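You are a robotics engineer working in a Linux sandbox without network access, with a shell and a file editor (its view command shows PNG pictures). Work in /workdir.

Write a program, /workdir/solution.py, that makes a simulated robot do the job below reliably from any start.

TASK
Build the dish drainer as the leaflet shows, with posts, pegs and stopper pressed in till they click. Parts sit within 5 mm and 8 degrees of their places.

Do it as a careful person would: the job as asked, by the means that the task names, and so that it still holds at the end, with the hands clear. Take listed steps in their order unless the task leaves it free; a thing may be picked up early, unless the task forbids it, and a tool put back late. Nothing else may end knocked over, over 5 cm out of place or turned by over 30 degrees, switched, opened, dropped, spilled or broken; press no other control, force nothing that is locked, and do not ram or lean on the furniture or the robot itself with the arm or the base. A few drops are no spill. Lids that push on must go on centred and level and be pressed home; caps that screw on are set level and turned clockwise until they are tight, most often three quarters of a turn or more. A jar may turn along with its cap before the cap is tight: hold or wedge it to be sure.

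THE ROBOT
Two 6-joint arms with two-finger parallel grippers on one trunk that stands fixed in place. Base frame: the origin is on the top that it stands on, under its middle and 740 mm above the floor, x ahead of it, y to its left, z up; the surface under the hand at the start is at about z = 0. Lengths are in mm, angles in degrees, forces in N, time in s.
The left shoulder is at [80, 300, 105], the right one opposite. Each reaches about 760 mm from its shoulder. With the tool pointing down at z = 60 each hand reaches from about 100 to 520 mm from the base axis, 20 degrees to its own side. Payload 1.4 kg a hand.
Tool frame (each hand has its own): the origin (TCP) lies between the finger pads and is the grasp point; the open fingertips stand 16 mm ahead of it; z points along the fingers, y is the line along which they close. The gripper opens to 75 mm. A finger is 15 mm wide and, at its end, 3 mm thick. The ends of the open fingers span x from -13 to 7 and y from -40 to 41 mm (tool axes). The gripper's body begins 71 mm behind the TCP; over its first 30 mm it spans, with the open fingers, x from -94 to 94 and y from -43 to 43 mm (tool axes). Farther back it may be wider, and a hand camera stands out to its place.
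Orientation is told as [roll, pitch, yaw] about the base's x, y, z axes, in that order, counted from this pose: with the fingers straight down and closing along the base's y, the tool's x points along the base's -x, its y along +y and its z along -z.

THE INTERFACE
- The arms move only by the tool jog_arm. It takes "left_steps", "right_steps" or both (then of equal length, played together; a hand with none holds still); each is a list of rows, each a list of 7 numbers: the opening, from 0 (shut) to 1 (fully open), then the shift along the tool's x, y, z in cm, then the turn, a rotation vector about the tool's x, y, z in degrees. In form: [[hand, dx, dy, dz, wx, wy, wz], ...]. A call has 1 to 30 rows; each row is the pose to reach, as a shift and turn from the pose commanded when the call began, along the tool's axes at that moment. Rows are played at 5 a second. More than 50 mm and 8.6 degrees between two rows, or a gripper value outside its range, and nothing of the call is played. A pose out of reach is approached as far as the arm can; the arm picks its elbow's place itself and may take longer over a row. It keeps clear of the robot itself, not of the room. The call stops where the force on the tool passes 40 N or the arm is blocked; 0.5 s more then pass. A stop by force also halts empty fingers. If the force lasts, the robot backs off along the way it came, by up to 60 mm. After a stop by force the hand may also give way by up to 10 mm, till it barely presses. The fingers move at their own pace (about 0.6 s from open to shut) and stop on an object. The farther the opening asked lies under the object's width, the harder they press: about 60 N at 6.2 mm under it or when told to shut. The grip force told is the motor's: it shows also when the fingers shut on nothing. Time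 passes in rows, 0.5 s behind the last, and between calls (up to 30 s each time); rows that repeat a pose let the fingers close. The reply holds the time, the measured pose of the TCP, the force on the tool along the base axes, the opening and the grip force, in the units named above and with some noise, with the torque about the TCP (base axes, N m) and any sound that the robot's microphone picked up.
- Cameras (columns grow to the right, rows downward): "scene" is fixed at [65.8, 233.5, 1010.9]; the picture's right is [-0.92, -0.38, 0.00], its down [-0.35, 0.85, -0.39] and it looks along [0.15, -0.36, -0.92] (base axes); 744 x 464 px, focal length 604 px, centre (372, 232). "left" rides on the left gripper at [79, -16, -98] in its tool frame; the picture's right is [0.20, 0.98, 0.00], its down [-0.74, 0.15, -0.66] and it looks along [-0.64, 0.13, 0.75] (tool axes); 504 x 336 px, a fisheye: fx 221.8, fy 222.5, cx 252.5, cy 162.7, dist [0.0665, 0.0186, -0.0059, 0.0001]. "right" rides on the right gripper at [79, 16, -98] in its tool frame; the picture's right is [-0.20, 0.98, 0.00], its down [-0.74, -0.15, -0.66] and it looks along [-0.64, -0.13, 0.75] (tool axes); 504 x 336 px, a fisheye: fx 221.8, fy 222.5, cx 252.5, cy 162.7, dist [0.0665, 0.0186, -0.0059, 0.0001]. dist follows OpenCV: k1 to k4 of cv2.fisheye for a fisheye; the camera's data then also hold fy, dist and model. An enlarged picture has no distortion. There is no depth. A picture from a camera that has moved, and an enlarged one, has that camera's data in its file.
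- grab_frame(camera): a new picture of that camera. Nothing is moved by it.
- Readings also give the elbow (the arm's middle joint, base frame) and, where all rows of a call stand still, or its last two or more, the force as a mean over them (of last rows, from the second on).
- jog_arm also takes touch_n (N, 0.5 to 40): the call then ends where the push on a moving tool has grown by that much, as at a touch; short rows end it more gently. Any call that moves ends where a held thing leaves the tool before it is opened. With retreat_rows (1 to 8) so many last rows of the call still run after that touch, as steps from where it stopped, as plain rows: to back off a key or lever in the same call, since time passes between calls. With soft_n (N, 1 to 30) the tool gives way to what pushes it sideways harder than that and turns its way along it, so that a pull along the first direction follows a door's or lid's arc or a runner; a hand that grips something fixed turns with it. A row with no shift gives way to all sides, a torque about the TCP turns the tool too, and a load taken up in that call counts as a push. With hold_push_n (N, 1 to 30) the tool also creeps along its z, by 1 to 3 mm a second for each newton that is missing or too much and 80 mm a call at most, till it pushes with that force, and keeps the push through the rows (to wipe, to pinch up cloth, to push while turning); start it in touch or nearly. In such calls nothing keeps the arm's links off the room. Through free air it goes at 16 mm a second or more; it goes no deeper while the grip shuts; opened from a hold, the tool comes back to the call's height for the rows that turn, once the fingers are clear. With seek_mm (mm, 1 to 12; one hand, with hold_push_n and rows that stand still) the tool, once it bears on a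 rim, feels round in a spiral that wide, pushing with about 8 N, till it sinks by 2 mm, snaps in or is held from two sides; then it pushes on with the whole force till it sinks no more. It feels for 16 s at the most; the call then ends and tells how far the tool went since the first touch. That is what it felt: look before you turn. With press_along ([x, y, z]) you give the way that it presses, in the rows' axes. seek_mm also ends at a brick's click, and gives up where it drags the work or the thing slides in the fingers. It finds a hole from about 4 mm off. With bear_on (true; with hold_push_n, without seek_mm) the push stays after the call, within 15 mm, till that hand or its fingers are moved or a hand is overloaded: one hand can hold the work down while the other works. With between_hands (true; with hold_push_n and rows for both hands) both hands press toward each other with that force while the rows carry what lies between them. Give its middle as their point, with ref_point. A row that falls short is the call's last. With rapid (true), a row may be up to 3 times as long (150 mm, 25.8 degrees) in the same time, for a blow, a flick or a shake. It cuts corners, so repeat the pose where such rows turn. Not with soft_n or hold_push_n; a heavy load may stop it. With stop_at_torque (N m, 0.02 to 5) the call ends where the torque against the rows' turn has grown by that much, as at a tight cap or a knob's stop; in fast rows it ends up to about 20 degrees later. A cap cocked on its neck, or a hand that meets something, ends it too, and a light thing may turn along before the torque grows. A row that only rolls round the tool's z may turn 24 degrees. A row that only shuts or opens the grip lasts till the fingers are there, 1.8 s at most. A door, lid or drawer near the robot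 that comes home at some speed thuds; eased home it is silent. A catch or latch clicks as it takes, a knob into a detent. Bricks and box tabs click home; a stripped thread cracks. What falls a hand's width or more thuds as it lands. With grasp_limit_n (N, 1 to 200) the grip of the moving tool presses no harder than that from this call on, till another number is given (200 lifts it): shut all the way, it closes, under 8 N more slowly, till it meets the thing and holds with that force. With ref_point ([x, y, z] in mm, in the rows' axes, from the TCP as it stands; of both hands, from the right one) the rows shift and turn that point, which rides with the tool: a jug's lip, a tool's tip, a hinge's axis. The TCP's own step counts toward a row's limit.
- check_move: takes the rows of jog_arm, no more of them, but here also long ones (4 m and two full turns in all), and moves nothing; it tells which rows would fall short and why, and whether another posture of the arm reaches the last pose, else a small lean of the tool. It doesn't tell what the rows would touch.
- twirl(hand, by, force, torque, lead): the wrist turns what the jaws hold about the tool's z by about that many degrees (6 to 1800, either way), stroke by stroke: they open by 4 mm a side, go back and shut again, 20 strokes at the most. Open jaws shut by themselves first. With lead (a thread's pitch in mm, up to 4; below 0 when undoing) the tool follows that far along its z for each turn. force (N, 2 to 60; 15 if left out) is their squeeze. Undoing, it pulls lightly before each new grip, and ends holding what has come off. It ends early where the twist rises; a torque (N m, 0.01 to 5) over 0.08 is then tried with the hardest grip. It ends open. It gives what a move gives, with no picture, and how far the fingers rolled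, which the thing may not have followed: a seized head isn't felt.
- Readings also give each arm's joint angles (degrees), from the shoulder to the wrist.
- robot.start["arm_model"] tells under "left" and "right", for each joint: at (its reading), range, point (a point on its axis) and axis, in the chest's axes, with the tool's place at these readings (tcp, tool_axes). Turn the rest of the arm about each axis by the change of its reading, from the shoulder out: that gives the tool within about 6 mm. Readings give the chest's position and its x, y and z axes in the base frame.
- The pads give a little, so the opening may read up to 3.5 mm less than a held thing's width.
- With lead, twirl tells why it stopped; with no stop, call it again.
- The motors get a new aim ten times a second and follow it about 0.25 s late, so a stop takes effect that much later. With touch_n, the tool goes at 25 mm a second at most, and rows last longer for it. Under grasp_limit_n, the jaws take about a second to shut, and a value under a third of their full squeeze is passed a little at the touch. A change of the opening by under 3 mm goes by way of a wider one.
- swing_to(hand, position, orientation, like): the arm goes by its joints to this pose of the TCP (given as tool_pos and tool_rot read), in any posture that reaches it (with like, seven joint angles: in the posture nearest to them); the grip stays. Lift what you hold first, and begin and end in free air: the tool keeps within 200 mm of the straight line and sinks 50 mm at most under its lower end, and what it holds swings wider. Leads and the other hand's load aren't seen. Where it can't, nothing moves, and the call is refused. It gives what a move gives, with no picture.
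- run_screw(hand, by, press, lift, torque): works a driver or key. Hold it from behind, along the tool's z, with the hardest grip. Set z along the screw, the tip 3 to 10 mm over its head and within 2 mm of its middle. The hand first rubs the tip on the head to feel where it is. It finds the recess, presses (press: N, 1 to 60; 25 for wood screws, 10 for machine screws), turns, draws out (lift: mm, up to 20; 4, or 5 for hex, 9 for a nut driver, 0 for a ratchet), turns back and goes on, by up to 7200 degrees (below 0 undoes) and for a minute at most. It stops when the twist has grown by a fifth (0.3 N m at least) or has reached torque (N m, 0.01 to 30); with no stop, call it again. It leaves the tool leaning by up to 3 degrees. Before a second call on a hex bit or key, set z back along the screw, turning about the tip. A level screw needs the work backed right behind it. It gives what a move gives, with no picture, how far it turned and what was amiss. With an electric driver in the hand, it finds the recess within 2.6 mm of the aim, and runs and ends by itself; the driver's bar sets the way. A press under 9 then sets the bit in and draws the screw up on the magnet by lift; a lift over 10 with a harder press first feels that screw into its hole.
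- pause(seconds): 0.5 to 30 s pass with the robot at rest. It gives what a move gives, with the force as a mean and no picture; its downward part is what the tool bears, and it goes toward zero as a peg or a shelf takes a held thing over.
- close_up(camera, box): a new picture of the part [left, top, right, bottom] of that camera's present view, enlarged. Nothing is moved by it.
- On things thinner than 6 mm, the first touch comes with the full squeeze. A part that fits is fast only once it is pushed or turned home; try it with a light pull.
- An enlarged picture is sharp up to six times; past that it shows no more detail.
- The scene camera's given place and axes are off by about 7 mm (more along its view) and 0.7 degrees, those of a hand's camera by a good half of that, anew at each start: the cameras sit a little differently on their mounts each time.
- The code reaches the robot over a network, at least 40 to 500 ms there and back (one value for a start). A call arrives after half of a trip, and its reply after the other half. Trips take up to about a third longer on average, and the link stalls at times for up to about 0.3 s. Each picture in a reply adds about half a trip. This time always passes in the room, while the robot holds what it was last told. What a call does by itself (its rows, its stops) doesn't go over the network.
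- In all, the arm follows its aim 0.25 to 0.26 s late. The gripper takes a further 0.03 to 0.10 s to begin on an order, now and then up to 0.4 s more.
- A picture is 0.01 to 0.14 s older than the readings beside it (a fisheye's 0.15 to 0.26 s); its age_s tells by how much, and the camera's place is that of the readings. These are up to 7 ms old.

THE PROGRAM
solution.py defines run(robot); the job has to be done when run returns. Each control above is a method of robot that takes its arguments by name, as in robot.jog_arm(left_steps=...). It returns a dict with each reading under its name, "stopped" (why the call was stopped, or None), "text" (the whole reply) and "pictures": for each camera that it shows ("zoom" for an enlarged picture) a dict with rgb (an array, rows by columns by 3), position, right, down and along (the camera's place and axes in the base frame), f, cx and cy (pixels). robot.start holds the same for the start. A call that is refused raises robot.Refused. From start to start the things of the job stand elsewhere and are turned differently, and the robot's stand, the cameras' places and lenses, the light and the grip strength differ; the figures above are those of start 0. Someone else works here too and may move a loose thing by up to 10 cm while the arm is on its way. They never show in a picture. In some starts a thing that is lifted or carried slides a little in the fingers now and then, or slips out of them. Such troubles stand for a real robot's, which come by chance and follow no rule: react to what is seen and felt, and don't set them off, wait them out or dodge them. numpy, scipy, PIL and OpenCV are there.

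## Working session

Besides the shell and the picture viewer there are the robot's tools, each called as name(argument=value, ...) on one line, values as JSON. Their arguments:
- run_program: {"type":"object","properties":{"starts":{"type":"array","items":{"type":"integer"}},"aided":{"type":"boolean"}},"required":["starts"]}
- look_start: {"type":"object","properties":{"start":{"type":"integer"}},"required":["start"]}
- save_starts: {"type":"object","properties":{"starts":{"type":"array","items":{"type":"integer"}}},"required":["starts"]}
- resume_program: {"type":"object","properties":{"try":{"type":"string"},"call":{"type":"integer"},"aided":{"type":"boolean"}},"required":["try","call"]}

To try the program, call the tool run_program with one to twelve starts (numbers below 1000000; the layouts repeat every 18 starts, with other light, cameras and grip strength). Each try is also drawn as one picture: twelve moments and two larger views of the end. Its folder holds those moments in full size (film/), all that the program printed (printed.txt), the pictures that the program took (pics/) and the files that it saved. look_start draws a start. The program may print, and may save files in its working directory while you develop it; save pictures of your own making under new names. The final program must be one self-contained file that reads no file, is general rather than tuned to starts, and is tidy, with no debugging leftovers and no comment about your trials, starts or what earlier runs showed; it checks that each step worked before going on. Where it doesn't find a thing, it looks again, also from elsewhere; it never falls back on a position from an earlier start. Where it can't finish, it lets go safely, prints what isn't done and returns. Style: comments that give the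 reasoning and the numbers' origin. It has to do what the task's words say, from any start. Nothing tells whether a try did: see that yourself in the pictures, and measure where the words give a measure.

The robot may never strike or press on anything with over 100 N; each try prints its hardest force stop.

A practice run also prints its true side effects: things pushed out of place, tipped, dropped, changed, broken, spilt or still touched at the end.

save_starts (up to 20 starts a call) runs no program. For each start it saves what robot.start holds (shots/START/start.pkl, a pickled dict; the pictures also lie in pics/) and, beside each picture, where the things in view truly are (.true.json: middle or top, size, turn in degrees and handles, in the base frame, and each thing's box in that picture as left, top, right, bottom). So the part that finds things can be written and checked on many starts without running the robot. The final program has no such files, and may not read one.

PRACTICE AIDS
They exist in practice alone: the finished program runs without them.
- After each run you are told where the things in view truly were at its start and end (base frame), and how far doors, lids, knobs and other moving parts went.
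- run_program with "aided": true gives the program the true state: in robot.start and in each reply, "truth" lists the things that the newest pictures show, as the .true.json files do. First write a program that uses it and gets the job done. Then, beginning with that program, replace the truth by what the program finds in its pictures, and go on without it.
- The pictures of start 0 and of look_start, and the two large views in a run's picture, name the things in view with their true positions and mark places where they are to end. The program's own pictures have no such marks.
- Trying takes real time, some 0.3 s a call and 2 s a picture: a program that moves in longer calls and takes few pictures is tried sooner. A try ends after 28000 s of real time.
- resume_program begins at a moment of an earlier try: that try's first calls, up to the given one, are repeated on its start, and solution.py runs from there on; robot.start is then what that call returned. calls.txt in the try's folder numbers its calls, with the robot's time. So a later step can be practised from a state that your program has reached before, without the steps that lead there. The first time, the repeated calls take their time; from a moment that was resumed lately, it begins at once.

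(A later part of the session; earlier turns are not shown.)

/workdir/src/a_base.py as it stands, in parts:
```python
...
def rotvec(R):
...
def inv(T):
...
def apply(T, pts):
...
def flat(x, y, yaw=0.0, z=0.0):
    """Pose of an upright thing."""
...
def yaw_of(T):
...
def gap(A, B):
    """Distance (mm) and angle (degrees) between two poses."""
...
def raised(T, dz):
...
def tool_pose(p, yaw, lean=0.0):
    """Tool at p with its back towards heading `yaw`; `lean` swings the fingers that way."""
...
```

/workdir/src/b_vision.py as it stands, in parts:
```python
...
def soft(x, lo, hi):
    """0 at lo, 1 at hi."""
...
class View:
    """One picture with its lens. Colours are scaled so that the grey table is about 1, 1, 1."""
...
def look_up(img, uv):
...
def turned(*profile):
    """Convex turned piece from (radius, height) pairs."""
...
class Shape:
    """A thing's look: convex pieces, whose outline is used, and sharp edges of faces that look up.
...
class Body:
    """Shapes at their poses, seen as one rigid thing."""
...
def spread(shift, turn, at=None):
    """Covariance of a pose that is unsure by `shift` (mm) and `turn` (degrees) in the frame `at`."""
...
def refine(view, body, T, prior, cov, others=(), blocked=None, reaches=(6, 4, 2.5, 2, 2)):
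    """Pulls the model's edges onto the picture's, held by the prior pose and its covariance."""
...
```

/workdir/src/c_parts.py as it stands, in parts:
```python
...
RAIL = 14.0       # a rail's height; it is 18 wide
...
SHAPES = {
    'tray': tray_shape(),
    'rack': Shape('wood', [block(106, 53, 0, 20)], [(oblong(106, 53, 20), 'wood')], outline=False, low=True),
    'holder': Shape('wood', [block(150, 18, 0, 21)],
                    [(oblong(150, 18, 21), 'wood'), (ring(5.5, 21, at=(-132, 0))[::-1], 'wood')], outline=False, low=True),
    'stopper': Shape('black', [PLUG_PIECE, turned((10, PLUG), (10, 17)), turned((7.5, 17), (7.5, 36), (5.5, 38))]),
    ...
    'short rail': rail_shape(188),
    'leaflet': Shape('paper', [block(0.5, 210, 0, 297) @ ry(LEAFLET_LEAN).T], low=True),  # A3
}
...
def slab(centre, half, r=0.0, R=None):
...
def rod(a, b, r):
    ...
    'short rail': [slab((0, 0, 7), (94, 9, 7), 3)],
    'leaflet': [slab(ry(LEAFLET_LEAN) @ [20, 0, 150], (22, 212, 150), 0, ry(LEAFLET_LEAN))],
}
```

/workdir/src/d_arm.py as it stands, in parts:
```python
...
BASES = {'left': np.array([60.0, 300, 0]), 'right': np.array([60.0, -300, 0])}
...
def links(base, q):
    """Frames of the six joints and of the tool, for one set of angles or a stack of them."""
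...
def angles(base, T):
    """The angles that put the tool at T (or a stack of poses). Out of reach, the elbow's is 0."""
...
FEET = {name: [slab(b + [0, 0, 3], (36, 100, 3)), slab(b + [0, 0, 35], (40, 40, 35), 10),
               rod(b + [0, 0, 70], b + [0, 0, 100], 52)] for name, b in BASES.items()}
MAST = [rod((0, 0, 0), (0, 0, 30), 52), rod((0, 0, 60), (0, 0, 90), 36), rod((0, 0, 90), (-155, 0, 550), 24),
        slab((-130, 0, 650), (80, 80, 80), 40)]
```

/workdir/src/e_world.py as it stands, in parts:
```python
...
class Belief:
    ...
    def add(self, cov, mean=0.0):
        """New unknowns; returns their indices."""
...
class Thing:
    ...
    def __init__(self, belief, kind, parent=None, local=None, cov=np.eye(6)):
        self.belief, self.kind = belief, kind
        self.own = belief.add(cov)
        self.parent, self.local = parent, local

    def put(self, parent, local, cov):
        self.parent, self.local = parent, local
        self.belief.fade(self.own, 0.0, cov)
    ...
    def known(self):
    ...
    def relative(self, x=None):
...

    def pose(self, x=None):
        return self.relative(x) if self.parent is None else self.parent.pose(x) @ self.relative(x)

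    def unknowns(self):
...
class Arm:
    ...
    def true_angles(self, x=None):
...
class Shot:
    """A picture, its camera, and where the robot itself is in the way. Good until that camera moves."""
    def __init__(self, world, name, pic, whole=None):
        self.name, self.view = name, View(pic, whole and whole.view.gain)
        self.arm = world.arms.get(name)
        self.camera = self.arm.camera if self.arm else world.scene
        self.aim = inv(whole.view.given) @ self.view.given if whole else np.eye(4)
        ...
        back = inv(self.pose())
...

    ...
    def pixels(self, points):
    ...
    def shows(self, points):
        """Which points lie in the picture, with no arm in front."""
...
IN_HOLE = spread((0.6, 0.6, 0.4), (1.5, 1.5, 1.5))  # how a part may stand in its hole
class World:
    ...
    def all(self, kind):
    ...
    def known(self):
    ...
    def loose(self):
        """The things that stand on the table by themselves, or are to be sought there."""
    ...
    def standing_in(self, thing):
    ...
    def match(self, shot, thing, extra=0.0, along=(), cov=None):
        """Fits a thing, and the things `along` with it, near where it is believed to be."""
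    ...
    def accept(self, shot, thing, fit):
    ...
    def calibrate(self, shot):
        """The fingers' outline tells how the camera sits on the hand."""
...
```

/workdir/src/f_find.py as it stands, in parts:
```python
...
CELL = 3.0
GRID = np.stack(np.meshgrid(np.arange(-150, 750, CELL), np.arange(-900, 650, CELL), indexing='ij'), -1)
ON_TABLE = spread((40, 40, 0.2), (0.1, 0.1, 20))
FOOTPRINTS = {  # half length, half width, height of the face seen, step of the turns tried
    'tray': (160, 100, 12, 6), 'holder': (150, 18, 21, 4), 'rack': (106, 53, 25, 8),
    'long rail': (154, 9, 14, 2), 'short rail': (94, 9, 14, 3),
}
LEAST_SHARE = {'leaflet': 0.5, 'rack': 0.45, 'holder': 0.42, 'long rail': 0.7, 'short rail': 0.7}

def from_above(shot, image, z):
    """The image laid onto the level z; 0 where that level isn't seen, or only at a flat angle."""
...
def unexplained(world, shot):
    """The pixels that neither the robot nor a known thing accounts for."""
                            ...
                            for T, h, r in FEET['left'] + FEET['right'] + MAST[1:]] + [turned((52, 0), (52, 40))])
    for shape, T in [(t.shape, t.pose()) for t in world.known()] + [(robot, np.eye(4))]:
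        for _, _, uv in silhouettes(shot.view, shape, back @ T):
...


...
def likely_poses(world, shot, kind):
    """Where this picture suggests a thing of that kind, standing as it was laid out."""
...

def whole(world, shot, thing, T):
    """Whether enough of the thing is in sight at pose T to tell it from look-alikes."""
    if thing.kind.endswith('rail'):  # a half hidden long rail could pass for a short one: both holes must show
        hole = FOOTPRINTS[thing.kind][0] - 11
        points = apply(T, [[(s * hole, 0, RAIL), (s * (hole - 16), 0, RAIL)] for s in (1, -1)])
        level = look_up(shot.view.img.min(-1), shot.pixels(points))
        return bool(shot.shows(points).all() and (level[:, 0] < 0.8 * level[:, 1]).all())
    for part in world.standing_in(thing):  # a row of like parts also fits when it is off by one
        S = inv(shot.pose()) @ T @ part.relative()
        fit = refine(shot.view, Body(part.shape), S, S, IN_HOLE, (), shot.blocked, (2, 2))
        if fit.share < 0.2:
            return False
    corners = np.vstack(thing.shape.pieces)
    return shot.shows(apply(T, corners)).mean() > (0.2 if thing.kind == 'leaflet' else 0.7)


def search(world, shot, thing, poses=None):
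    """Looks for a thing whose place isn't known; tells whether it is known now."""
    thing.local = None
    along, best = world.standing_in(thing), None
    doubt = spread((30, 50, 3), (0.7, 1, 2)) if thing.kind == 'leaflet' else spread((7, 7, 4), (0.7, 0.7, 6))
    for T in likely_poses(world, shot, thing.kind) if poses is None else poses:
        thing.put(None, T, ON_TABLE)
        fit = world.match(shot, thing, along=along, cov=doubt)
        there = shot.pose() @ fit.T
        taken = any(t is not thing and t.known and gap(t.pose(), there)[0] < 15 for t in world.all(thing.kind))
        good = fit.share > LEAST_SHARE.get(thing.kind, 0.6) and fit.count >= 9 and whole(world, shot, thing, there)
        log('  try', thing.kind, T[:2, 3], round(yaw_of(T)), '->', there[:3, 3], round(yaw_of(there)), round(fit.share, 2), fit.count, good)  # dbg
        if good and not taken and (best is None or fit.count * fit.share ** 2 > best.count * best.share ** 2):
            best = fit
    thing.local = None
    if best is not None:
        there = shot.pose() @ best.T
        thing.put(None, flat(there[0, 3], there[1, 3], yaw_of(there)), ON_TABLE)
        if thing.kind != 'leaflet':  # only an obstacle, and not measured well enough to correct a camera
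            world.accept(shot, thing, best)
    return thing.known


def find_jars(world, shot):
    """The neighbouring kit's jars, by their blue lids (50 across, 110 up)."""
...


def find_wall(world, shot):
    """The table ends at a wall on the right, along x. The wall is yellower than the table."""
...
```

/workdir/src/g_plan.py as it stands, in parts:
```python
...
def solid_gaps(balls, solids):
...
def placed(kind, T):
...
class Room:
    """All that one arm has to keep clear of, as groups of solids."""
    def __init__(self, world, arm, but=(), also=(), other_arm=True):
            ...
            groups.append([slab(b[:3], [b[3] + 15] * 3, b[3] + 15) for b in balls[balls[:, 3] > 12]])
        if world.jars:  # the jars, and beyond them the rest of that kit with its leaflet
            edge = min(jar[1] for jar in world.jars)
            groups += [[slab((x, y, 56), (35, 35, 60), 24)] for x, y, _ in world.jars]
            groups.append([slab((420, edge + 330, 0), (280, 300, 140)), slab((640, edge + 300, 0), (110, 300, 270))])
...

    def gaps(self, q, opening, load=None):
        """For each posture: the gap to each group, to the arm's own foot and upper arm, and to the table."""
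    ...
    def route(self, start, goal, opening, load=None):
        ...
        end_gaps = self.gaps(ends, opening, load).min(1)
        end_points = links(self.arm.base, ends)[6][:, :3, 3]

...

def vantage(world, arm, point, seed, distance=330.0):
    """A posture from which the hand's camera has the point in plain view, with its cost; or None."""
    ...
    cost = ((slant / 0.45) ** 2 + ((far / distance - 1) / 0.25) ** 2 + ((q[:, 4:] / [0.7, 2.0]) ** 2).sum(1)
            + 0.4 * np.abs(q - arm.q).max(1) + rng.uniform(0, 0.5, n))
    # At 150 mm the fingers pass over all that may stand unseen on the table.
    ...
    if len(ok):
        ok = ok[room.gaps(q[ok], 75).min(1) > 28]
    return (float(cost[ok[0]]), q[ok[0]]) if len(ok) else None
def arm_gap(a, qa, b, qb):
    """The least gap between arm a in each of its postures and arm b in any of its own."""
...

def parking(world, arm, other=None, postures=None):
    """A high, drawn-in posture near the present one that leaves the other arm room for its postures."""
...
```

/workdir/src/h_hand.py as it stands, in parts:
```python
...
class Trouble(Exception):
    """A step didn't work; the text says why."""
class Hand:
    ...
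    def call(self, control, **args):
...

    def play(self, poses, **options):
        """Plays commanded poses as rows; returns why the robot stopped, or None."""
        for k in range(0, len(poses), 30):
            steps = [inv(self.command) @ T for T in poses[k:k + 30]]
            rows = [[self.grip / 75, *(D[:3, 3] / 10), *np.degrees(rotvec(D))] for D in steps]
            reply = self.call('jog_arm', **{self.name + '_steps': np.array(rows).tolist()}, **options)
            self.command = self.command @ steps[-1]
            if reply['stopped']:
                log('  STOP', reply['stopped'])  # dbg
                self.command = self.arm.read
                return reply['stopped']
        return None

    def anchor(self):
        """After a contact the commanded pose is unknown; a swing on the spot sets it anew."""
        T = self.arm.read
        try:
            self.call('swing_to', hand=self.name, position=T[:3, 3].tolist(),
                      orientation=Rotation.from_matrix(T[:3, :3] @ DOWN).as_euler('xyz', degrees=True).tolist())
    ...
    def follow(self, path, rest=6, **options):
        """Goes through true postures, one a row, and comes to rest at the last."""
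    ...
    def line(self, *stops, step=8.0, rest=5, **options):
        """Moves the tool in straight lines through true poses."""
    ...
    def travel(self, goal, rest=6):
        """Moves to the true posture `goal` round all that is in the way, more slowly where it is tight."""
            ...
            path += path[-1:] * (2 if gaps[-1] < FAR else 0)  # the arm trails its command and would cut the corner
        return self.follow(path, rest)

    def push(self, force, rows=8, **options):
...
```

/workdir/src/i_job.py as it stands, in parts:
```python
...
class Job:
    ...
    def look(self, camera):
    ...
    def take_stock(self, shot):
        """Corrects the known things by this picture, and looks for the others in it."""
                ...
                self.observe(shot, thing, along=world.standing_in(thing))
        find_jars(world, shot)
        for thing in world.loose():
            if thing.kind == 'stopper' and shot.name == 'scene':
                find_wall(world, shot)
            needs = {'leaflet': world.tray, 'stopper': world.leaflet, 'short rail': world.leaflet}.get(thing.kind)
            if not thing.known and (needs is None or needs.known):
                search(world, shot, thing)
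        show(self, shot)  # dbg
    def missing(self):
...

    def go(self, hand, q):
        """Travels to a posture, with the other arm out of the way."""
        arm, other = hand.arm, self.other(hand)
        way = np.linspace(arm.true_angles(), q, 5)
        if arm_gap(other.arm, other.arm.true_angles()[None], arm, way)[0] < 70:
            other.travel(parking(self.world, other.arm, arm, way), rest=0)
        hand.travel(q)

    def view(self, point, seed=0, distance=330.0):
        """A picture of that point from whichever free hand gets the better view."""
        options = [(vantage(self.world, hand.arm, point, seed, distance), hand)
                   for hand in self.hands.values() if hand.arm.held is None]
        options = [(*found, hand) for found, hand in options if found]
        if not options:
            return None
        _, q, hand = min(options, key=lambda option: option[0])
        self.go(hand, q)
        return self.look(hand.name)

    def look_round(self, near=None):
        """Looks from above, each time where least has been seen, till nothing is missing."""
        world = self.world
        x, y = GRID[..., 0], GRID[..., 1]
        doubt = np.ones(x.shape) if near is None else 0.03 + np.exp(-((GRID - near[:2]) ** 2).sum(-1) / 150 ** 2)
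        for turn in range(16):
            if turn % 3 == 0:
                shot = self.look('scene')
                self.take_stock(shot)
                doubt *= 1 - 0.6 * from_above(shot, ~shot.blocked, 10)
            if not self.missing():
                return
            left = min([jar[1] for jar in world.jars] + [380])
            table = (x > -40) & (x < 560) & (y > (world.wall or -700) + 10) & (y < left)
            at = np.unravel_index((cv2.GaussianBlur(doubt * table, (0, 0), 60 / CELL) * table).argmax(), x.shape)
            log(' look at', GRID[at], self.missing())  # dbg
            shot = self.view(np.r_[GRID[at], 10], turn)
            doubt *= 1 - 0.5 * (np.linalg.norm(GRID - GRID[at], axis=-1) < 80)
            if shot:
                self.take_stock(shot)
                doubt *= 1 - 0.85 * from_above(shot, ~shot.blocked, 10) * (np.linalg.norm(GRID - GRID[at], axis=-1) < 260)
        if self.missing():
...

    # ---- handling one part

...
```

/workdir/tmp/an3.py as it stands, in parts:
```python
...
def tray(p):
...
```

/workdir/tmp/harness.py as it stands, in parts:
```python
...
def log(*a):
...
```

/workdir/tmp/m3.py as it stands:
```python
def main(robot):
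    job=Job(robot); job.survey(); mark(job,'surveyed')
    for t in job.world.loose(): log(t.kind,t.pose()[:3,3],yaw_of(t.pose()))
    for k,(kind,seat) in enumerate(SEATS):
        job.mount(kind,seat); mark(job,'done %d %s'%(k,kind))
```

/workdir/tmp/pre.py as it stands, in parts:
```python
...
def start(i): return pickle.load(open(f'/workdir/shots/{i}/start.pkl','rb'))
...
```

View /workdir/tmp/a.png

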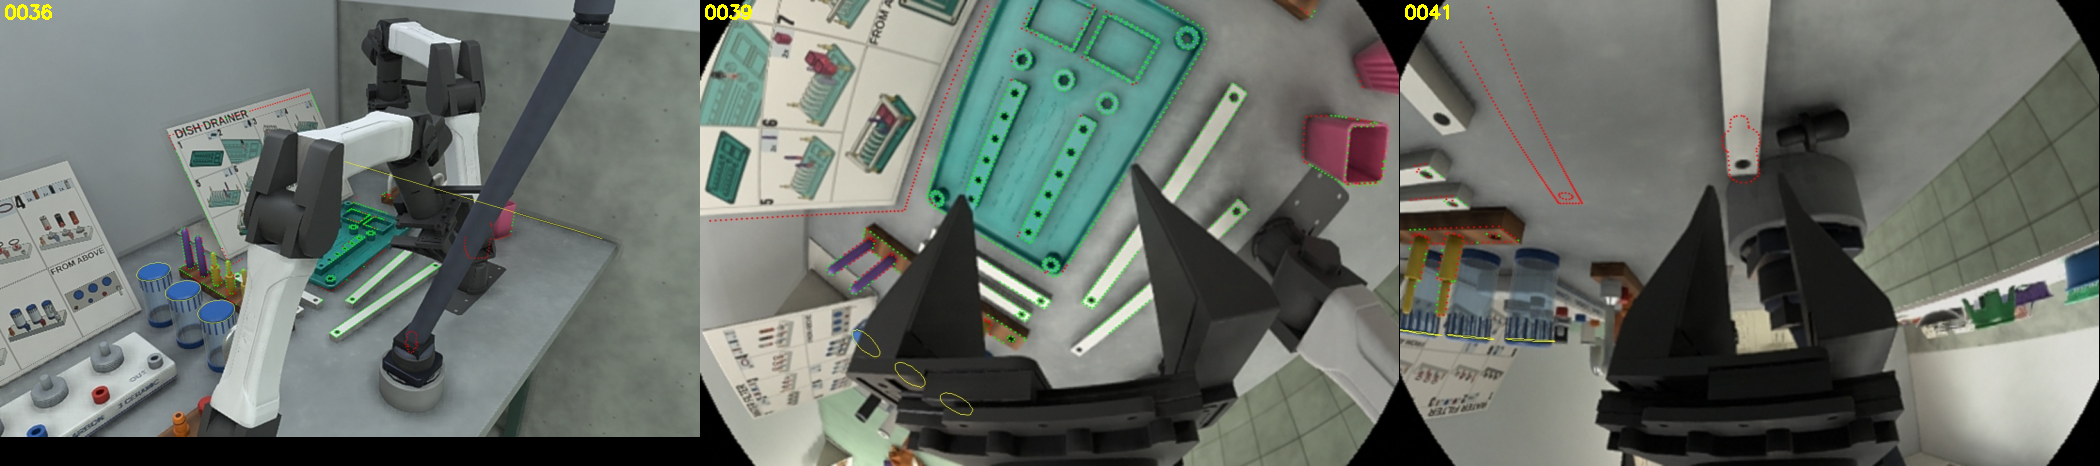

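```bash
cd /workdir
cat > tmp/ed.py <<'EOF'
def sub(f,a,b,n=1):
    f='/workdir/src/'+f if '/' not in f else f
    s=open(f).read(); assert a in s,(f,a); open(f,'w').write(s.replace(a,b) if n==0 else s.replace(a,b,n))
def between(f,a,b,new):
    """replace from the start of a up to (not including) b"""
    f='/workdir/src/'+f if '/' not in f else f
    s=open(f).read(); i=s.index(a); j=len(s) if b is None else s.index(b,i+1); open(f,'w').write(s[:i]+new+s[j:])
EOF
python3 - <<'EOF'
import sys; sys.path.insert(0,'/workdir/tmp')
from ed import *
between('h_hand.py','    def play(','    def anchor','''    def play(self, poses, **options):
        """Plays commanded poses as rows; returns why the robot stopped, or None."""
        for k in range(0, len(poses), 30):
            steps = [inv(self.command) @ T for T in poses[k:k + 30]]
            rows = [[self.grip / 75, *(D[:3, 3] / 10), *np.degrees(rotvec(D))] for D in steps]
            reply = self.call('jog_arm', **{self.name + '_steps': np.array(rows).tolist()}, **options)
            self.command = self.command @ steps[-1]
            if reply['stopped']:
                log('  STOP', reply['stopped'])  # dbg
                self.command = self.arm.read
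                return reply['stopped']
            if 'out of reach' in reply['text']:  # such a row ends the call, somewhere short of its pose
                log('  SHORT', brief(reply['text']))  # dbg
                self.anchor()
                return 'out of reach'
        return None

''')
sub('h_hand.py','''        return self.follow(path, rest)
''','''        stopped = self.follow(path, rest)
        if stopped:
            raise Trouble(stopped)
''')
sub('g_plan.py','''        end_points = links''','''        if end_gaps[1] < -2:
            log('  route blocked', np.round(self.gaps(ends, opening, load)[1]))  # dbg
            return None
        end_points = links''')
sub('g_plan.py','''        if world.jars:''','''        else:  # wherever it is sent, its upper arm stands about here
            groups.append([rod(other.base + [0, 0, 100], other.base + [0, 0, 400], 125)])
        if world.jars:''')
sub('g_plan.py','[[slab((x, y, 56), (35, 35, 60), 24)] for x, y, _ in world.jars]',"[placed('jar', flat(x, y)) for x, y, _ in world.jars]")
sub('c_parts.py',"""    'leaflet': [slab(""","""    'jar': [slab((0, 0, 56), (35, 35, 60), 24)],
    'leaflet': [slab(""")
sub('c_parts.py',"""    'leaflet': Shape(""","""    'jar': Shape('blue', [turned((31, 0), (31, 105), (25, 110))]),
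    'leaflet': Shape(""")
between('g_plan.py','def parking(',None,'''def parking(world, arm, heading=None, other=None, postures=None):
    """A high, drawn-in posture near that heading which leaves the other arm room for its postures."""
    q = np.radians([[h, shoulder, elbow, 92, 0, 0] for h in range(-90, 91, 10) for shoulder, elbow in ((-24, 106), (-10, 90))])
    want = 0.5 * (arm.q[0] + 0.3 * arm.side) if heading is None else math.radians(heading)
    cost = np.abs(q[:, 0] - want) + 10 * soft(Room(world, arm, other_arm=False).gaps(q, 75).min(1), 35, 0) ** 2
    if other:
        cost += 10 * soft(arm_gap(arm, q, other, postures), 120, 0) ** 2
    return q[cost.argmin()]
''')
sub('g_plan.py','def vantage(world, arm, point, seed, distance=330.0):','def vantage(world, arm, point, seed, distance):')
sub('g_plan.py','''            + 0.4 * np.abs(q - arm.q).max(1) + rng''','''            + 0.4 * np.abs(q - arm.q).max(1) + 4 * soft(-arm.side * T[:, 1, 3], 0, 150) + rng''')
sub('g_plan.py',"ok = ok[room.gaps(q[ok], 75).min(1) > 28]","ok = ok[room.gaps(q[ok], 75).min(1) > 35]")
sub('f_find.py','''    for shape, T in [(t.shape, t.pose()) for t in world.known()] + [(robot, np.eye(4))]:''','''    shapes = [(t.shape, t.pose()) for t in world.known()] + [(SHAPES['jar'], flat(x, y)) for x, y, _ in world.jars]
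    for shape, T in shapes + [(robot, np.eye(4))]:''')
between('f_find.py','def whole(','def find_jars','''def whole(world, shot, thing, T):
    """Whether enough of the thing is in sight at pose T to tell it from look-alikes."""
    if thing.kind.endswith('rail'):  # rails differ only in length: both holes must show, and white all between
        hole = FOOTPRINTS[thing.kind][0] - 11
        points = apply(T, [[(x, 0, RAIL) for x in (-hole, *np.linspace(10 - hole, hole - 10, 40), hole)]])
        level = look_up(shot.view.img.min(-1), shot.pixels(points))[0]
        return bool(shot.shows(points).all() and level[0] < 0.8 * level[1] and level[-1] < 0.8 * level[-2]
                    and (np.abs(np.diff(np.log(level[1:-1] + 0.05))) < 0.15).all())
    for part in world.standing_in(thing):  # a row of like parts also fits when it is off by one
        S = inv(shot.pose()) @ T @ part.relative()
        fit = refine(shot.view, Body(part.shape), S, S, IN_HOLE, (), shot.blocked, (2, 2))
        if fit.share < 0.2:
            return False
    corners = np.vstack(thing.shape.pieces)
    return shot.shows(apply(T, corners)).mean() > {'leaflet': 0.2, 'tray': 0.45}.get(thing.kind, 0.7)


def search(world, shot, thing, poses=None):
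    """Looks for a thing whose place isn't known. A likely one that is partly hidden is noted as a hint."""
    thing.local = None
    along, best = world.standing_in(thing), None
    doubt = spread((30, 50, 3), (0.7, 1, 2)) if thing.kind == 'leaflet' else spread((7, 7, 4), (0.7, 0.7, 6))
    for T in likely_poses(world, shot, thing.kind) if poses is None else poses:
        thing.put(None, T, ON_TABLE)
        fit = world.match(shot, thing, along=along, cov=doubt)
        there = shot.pose() @ fit.T
        taken = any(t is not thing and t.known and gap(t.pose(), there)[0] < 15 for t in world.all(thing.kind))
        likely = fit.share > LEAST_SHARE.get(thing.kind, 0.6) and fit.count >= 9 and not taken
        good = likely and whole(world, shot, thing, there)
        if fit.share > 0.4: log('  try', thing.kind, T[:2, 3], round(yaw_of(T)), '->', there[:3, 3], round(yaw_of(there)), round(fit.share, 2), fit.count, good)  # dbg
        if likely and not good and fit.count * fit.share ** 2 > thing.hint[0]:
            thing.hint = fit.count * fit.share ** 2, there[:3, 3]
        if good and (best is None or fit.count * fit.share ** 2 > best.count * best.share ** 2):
            best = fit
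            if fit.share > 0.85 and thing.kind not in ('cup', 'leaflet'):
                break
    thing.local = None
    if best is not None:
        there = shot.pose() @ best.T
        thing.put(None, flat(there[0, 3], there[1, 3], yaw_of(there)), ON_TABLE)
        if thing.kind != 'leaflet':  # only an obstacle, and not measured well enough to correct a camera
            world.accept(shot, thing, best)
    return thing.known


''')
sub('f_find.py',"""'long rail': 0.7, 'short rail': 0.7}""","""'long rail': 0.75, 'short rail': 0.75}""")
sub('e_world.py','''        self.parent, self.local = parent, local

    def put(''','''        self.parent, self.local = parent, local
        self.hint = 0.0, None  # while it is sought: how likely a place is, and the place

    def put(''')
sub('e_world.py','''    def pose(self, x=None):
        return self.camera.pose(x) @ self.aim
''','''    def fill_from(self, earlier):
        """Fills in what the arms hide now from an earlier picture of the same fixed camera."""
        now, then = (np.minimum(cv2.distanceTransform((~s.blocked).astype(np.uint8), cv2.DIST_L2, 3), 30)
                     for s in (self, earlier))
        both = (now >= 30) & (then >= 30)
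        old = earlier.view.rgb * self.view.rgb[both].mean(0) / earlier.view.rgb[both].mean(0)
        share = cv2.blur((then > now).astype(np.float32), (5, 5))[..., None]
        rgb = np.clip(share * old + (1 - share) * self.view.rgb, 0, 255).astype(np.uint8)
        self.view, self.blocked = View({**self.pic, 'rgb': rgb}), self.blocked & earlier.blocked
        return self

    def pose(self, x=None):
        return self.camera.pose(x) @ self.aim
''')
sub('e_world.py',"self.name, self.view = name, View(pic, whole and whole.view.gain)","self.name, self.pic, self.view = name, pic, View(pic, whole and whole.view.gain)")
between('i_job.py','    def go(','    # ---- handling one part','''    def go(self, hand, q):
        """Travels to a posture, with the other arm out of the way."""
        arm, other = hand.arm, self.other(hand)
        way = np.linspace(arm.true_angles(), q, 5)
        if arm_gap(other.arm, other.arm.true_angles()[None], arm, way)[0] < 70:
            other.travel(parking(self.world, other.arm, None, arm, way), rest=0)
        hand.travel(q)

    def view(self, point, seed=0, distance=380.0):
        """A picture of that point from whichever free hand gets the better view; None if neither gets there."""
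        options = [(vantage(self.world, hand.arm, point, seed, distance), hand)
                   for hand in self.hands.values() if hand.arm.held is None]
        for _, q, hand in sorted([(*found, hand) for found, hand in options if found], key=lambda option: option[0]):
            try:
                self.go(hand, q)
                return self.look(hand.name)
            except Trouble as why:
                log(' view failed', why)  # dbg
        return None

    def look_round(self, scene, near=None):
        """Takes stock in a scene picture, then looks from above where least was seen till nothing is missing."""
        world = self.world
        x, y = GRID[..., 0], GRID[..., 1]
        doubt = np.ones(x.shape) if near is None else 0.02 + np.exp(-((GRID - near[:2]) ** 2).sum(-1) / 150 ** 2)
        shot = scene
        for turn in range(14):
            if shot:
                self.take_stock(shot)
                close = 1.0 if shot is scene else np.linalg.norm(GRID - shot.pose()[:2, 3], axis=-1) < 330
                doubt *= 1 - 0.9 * close * from_above(shot, unexplained(world, shot), 10)
            if not self.missing():
                return
            left = min([jar[1] for jar in world.jars] + [380])
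            free = (x > -40) & (x < 560) & (y > (world.wall or -700) + 10) & (y < left)
            cells = np.c_[GRID[free], np.full(free.sum(), 10.0), np.zeros(free.sum())]
            solids = FEET['left'] + FEET['right'] + MAST + [s for t in world.known() for s in placed(t.kind, t.pose())]
            free[free] = solid_gaps(cells, solids) > 5
            blurred = cv2.GaussianBlur(doubt * free, (0, 0), 40 / CELL)
            at = np.r_[GRID[np.unravel_index((blurred * free).argmax(), x.shape)], 10]
            hinted = max((t for t in world.loose() if not t.known), key=lambda t: t.hint[0])
            if hinted.hint[1] is not None and turn % 3 != 2:
                at, hinted.hint = hinted.hint[1], (0.0, None)
            log(' look at', at, self.missing())  # dbg
            doubt *= 1 - 0.6 * (np.linalg.norm(GRID - at[:2], axis=-1) < 70)
            shot = self.view(at, turn)
        raise Trouble('not found: ' + ', '.join(self.missing()))

    def survey(self):
        world = self.world
        for name in BASES:
            world.calibrate(Shot(world, name, self.robot.start['pictures'][name]))
        scene = Shot(world, 'scene', self.robot.start['pictures']['scene'])
        find_wall(world, scene)
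        for hand in self.hands.values():  # up and back, before anything is known of what stands round the hands
            arm = hand.arm
            hand.line(raised(arm.pose(), 25), pose(arm.base) @ tool_pose((280, 0, 220), 0, 22), step=25, rest=0)
            hand.anchor()
        for headings in ((40, 70), (-10, -50)):  # the arms step aside, twice, for the scene camera
            for hand, heading in zip(self.hands.values(), headings):
                hand.travel(parking(world, hand.arm, heading), rest=0)
            scene = self.look('scene').fill_from(scene)
            find_wall(world, scene)
        self.look_round(scene)
        # The right hand does most of the work: its errors are learnt on the tray before it goes down.
        shot = self.view(world.tray.pose()[:3, 3] - [30, 0, 0])
        if shot:
            self.take_stock(shot)

''')
sub('i_job.py','''            if thing.kind == 'stopper' and shot.name == 'scene':
                find_wall(world, shot)
''','')
sub('i_job.py',"""            needs = {'leaflet': world.tray, 'stopper': world.leaflet, 'short rail': world.leaflet}.get(thing.kind)
            if not thing.known and (needs is None or needs.known):
                search(world, shot, thing)""","""            # The leaflet is found by the tray, and its pictures could pass for the smaller parts.
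            needs = {'leaflet': world.tray, 'stopper': world.leaflet, 'short rail': world.leaflet}.get(thing.kind)
            if not thing.known and (needs is None or needs.known) and thing.kind not in failed:
                if not search(world, shot, thing):
                    failed.add(thing.kind)""")
sub('i_job.py','''        find_jars(world, shot)
        for thing in world.loose():''','''        find_jars(world, shot)
        failed = set()
        for thing in world.loose():''')
EOF
cat >> tmp/pre.py <<'EOF'
def brief(t): return t
EOF
python3 - <<'EOF'
exec(open('/workdir/tmp/pre.py').read())
for sh,el in ((-24,106),(-10,90)):
    T=links(np.zeros(3),np.radians([0,sh,el,92,0,0]))[6]; print(T[:3,3],T[:3,2])
print(np.degrees(angles(np.zeros(3),tool_pose((280,0,220),0,22))))
EOF
./build.sh tmp/m3.py
```

```text
[143.79   0.   138.  ] [ 0.1   0.   -0.99]
[212.45   0.   165.01] [ 0.14  0.   -0.99]
[ 0.   -5.3  74.12 89.17 -0.    0.  ]
```

run_program(starts=[9], aided=true)

```text
start 9: the program ran to its end; ended at 437 s after 161 calls; force stops 0; side effects: none; picture: runs/011_start9/film.png
truly, at the start (base frame, mm): drip tray middle [410.0, -209.0, 11.0], turned -87.0 degrees; plate hoop middle [276.0, -496.0, 47.0], turned 11.0 degrees; plate hoop middle [311.0, -490.0, 47.0], turned 11.0 degrees; plate hoop middle [347.0, -483.0, 47.0], turned 11.0 degrees; plate hoop middle [382.0, -476.0, 47.0], turned 11.0 degrees; plate hoop middle [418.0, -470.0, 47.0], turned 11.0 degrees; plate hoop middle [453.0, -463.0, 47.0], turned 11.0 degrees; cutlery cup middle [169.0, -406.0, 40.0], turned 24.0 degrees; cutlery cup middle [169.0, -512.0, 40.0], turned -59.0 degrees; long rail middle [206.0, -155.0, 7.0], turned -95.0 degrees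; short rail middle [396.0, -13.0, 7.0], turned 0.0 degrees; long rail middle [256.0, -101.0, 7.0], turned 91.0 degrees; short rail middle [396.0, 34.0, 7.0], turned 0.0 degrees; corner post middle [262.0, 88.0, 50.0], turned 90.0 degrees; corner post middle [306.0, 88.0, 50.0], turned 90.0 degrees; corner post middle [350.0, 87.0, 50.0], turned 90.0 degrees
truly, at the end (base frame, mm): drip tray middle [411.0, -209.0, 11.0], turned -87.0 degrees; plate hoop middle [413.0, -226.0, 47.0], turned 93.0 degrees; plate hoop middle [410.0, -202.0, 47.0], turned 93.0 degrees; plate hoop middle [410.0, -172.0, 47.0], turned 93.0 degrees; plate hoop middle [405.0, -105.0, 26.0], turned -85.0 degrees; plate hoop middle [399.0, -51.0, 22.0], turned -87.0 degrees; plate hoop middle [416.0, -132.0, 26.0], turned 128.0 degrees; cutlery cup middle [169.0, -406.0, 40.0], turned 24.0 degrees; cutlery cup middle [169.0, -512.0, 40.0], turned -59.0 degrees; long rail middle [206.0, -155.0, 7.0], turned -95.0 degrees; short rail middle [395.0, -5.0, 7.0], turned 0.0 degrees; long rail middle [256.0, -101.0, 7.0], turned 91.0 degrees; short rail middle [396.0, 34.0, 7.0], turned 0.0 degrees; corner post middle [262.0, 88.0, 50.0], turned 90.0 degrees; corner post middle [306.0, 88.0, 50.0], turned 90.0 degrees; corner post middle [350.0, 87.0, 50.0], turned 90.0 degrees
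Traceback (most recent call last):
  File "solution.py", line 1894, in run
    try: main(spy)
         ~~~~^^^^^
  File "solution.py", line 1902, in main
    job.mount(kind,seat); mark(job,'done %d %s'%(k,kind))
    ~~~~~~~~~^^^^^^^^^^^
  File "solution.py", line 1820, in mount
    self.take(plan)
    ~~~~~~~~~^^^^^^
  File "solution.py", line 1740, in take
    self.sight(hand, part)
    ~~~~~~~~~~^^^^^^^^^^^^
  File "solution.py", line 1728, in sight
    raise Trouble('the %s is not where it was' % part.kind)
sol.Trouble: the post is not where it was
```

run_program(starts=[3], aided=true)

```text
start 3: the program ran to its end; ended at 124 s after 34 calls; force stops 0; side effects: none; picture: runs/012_start3/film.png
truly, at the start (base frame, mm): drip tray middle [354.0, -351.0, 11.0], turned -86.0 degrees; plate hoop middle [259.0, -601.0, 47.0], turned 3.0 degrees; plate hoop middle [295.0, -599.0, 47.0], turned 3.0 degrees; plate hoop middle [331.0, -597.0, 47.0], turned 3.0 degrees; plate hoop middle [366.0, -595.0, 47.0], turned 3.0 degrees; plate hoop middle [402.0, -594.0, 47.0], turned 3.0 degrees; plate hoop middle [438.0, -592.0, 47.0], turned 3.0 degrees; cutlery cup middle [96.0, -581.0, 40.0], turned 134.0 degrees; cutlery cup middle [315.0, -706.0, 40.0], turned 88.0 degrees; long rail middle [181.0, -360.0, 7.0], turned -89.0 degrees; short rail middle [-14.0, -210.0, 7.0], turned -90.0 degrees; long rail middle [217.0, -360.0, 7.0], turned -90.0 degrees; short rail middle [349.0, -130.0, 7.0], turned -1.0 degrees; corner post middle [231.0, -61.0, 50.0], turned 94.0 degrees; corner post middle [275.0, -58.0, 50.0], turned 94.0 degrees; corner post middle [319.0, -55.0, 50.0], turned 94.0 degrees
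truly, at the end (base frame, mm): drip tray middle [354.0, -351.0, 11.0], turned -86.0 degrees; plate hoop middle [259.0, -601.0, 47.0], turned 3.0 degrees; plate hoop middle [295.0, -599.0, 47.0], turned 3.0 degrees; plate hoop middle [331.0, -597.0, 47.0], turned 3.0 degrees; plate hoop middle [366.0, -595.0, 47.0], turned 3.0 degrees; plate hoop middle [402.0, -594.0, 47.0], turned 3.0 degrees; plate hoop middle [438.0, -592.0, 47.0], turned 3.0 degrees; cutlery cup middle [96.0, -581.0, 40.0], turned 134.0 degrees; cutlery cup middle [315.0, -706.0, 40.0], turned 88.0 degrees; long rail middle [181.0, -360.0, 7.0], turned -89.0 degrees; short rail middle [-14.0, -210.0, 7.0], turned -90.0 degrees; long rail middle [217.0, -360.0, 7.0], turned -90.0 degrees; short rail middle [349.0, -130.0, 7.0], turned -1.0 degrees; corner post middle [231.0, -61.0, 50.0], turned 94.0 degrees; corner post middle [275.0, -58.0, 50.0], turned 94.0 degrees; corner post middle [319.0, -55.0, 50.0], turned 94.0 degrees
Traceback (most recent call last):
  File "solution.py", line 1894, in run
    try: main(spy)
         ~~~~^^^^^
  File "solution.py", line 1899, in main
    job=Job(robot); job.survey(); mark(job,'surveyed')
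                    ~~~~~~~~~~^^
  File "solution.py", line 1709, in survey
    self.look_round(scene)
    ~~~~~~~~~~~~~~~^^^^^^^
  File "solution.py", line 1692, in look_round
    raise Trouble('not found: ' + ', '.join(self.missing()))
sol.Trouble: not found: long rail
```

```bash
cd /workdir; ls; wc -l src/*.py; ls -la --time-style=full-iso runs/011_start9 runs/012_start3 | head -50
```

```text
build.sh
pics
runs
shots
solution.py
src
start0
tmp
   94 src/a_base.py
  404 src/b_vision.py
  135 src/c_parts.py
  101 src/d_arm.py
  284 src/e_world.py
  162 src/f_find.py
  266 src/g_plan.py
  127 src/h_hand.py
  256 src/i_job.py
 1829 total
runs/011_start9:
total 2380
drwxr-xr-x  5 agent agent    4096 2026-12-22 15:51:13.359856560 +0000 .
drwxr-xr-x 16 agent agent    4096 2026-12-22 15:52:13.895858773 +0000 ..
-rw-r--r--  1 agent agent    3223 1970-01-01 00:00:00.000000000 +0000 calls.txt
drwxr-xr-x  2 agent agent    4096 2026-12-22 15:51:13.295856558 +0000 film
-rw-r--r--  1 agent agent 1615201 1970-01-01 00:00:00.000000000 +0000 film.png
-rw-r--r--  1 agent agent   27798 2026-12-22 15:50:52.585471100 +0000 log.txt
drwxr-xr-x  2 agent agent    4096 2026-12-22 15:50:51.824969995 +0000 pics
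-rw-r--r--  1 agent agent     559 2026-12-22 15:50:52.585471100 +0000 printed.txt
-rw-r--r--  1 agent agent  660034 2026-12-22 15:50:52.590024840 +0000 rec.pkl
-rw-r--r--  1 agent agent   91770 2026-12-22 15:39:40.511149229 +0000 solution.py
drwxr-xr-x  2 agent agent    4096 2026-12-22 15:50:52.579855801 +0000 st

runs/012_start3:
total 2016
drwxr-xr-x  5 agent agent    4096 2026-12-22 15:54:46.459864349 +0000 .
drwxr-xr-x 16 agent agent    4096 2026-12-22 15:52:13.895858773 +0000 ..
-rw-r--r--  1 agent agent     643 1970-01-01 00:00:00.000000000 +0000 calls.txt
drwxr-xr-x  2 agent agent    4096 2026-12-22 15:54:46.451864348 +0000 film
-rw-r--r--  1 agent agent 1775798 1970-01-01 00:00:00.000000000 +0000 film.png
-rw-r--r--  1 agent agent   13199 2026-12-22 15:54:36.691863992 +0000 log.txt
drwxr-xr-x  2 agent agent    4096 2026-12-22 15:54:34.507268012 +0000 pics
-rw-r--r--  1 agent agent     482 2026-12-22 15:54:36.691863992 +0000 printed.txt
-rw-r--r--  1 agent agent  144392 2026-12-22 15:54:36.697257632 +0000 rec.pkl
-rw-r--r--  1 agent agent   91770 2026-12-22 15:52:13.903592613 +0000 solution.py
drwxr-xr-x  2 agent agent    4096 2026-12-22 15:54:36.299863977 +0000 st
```

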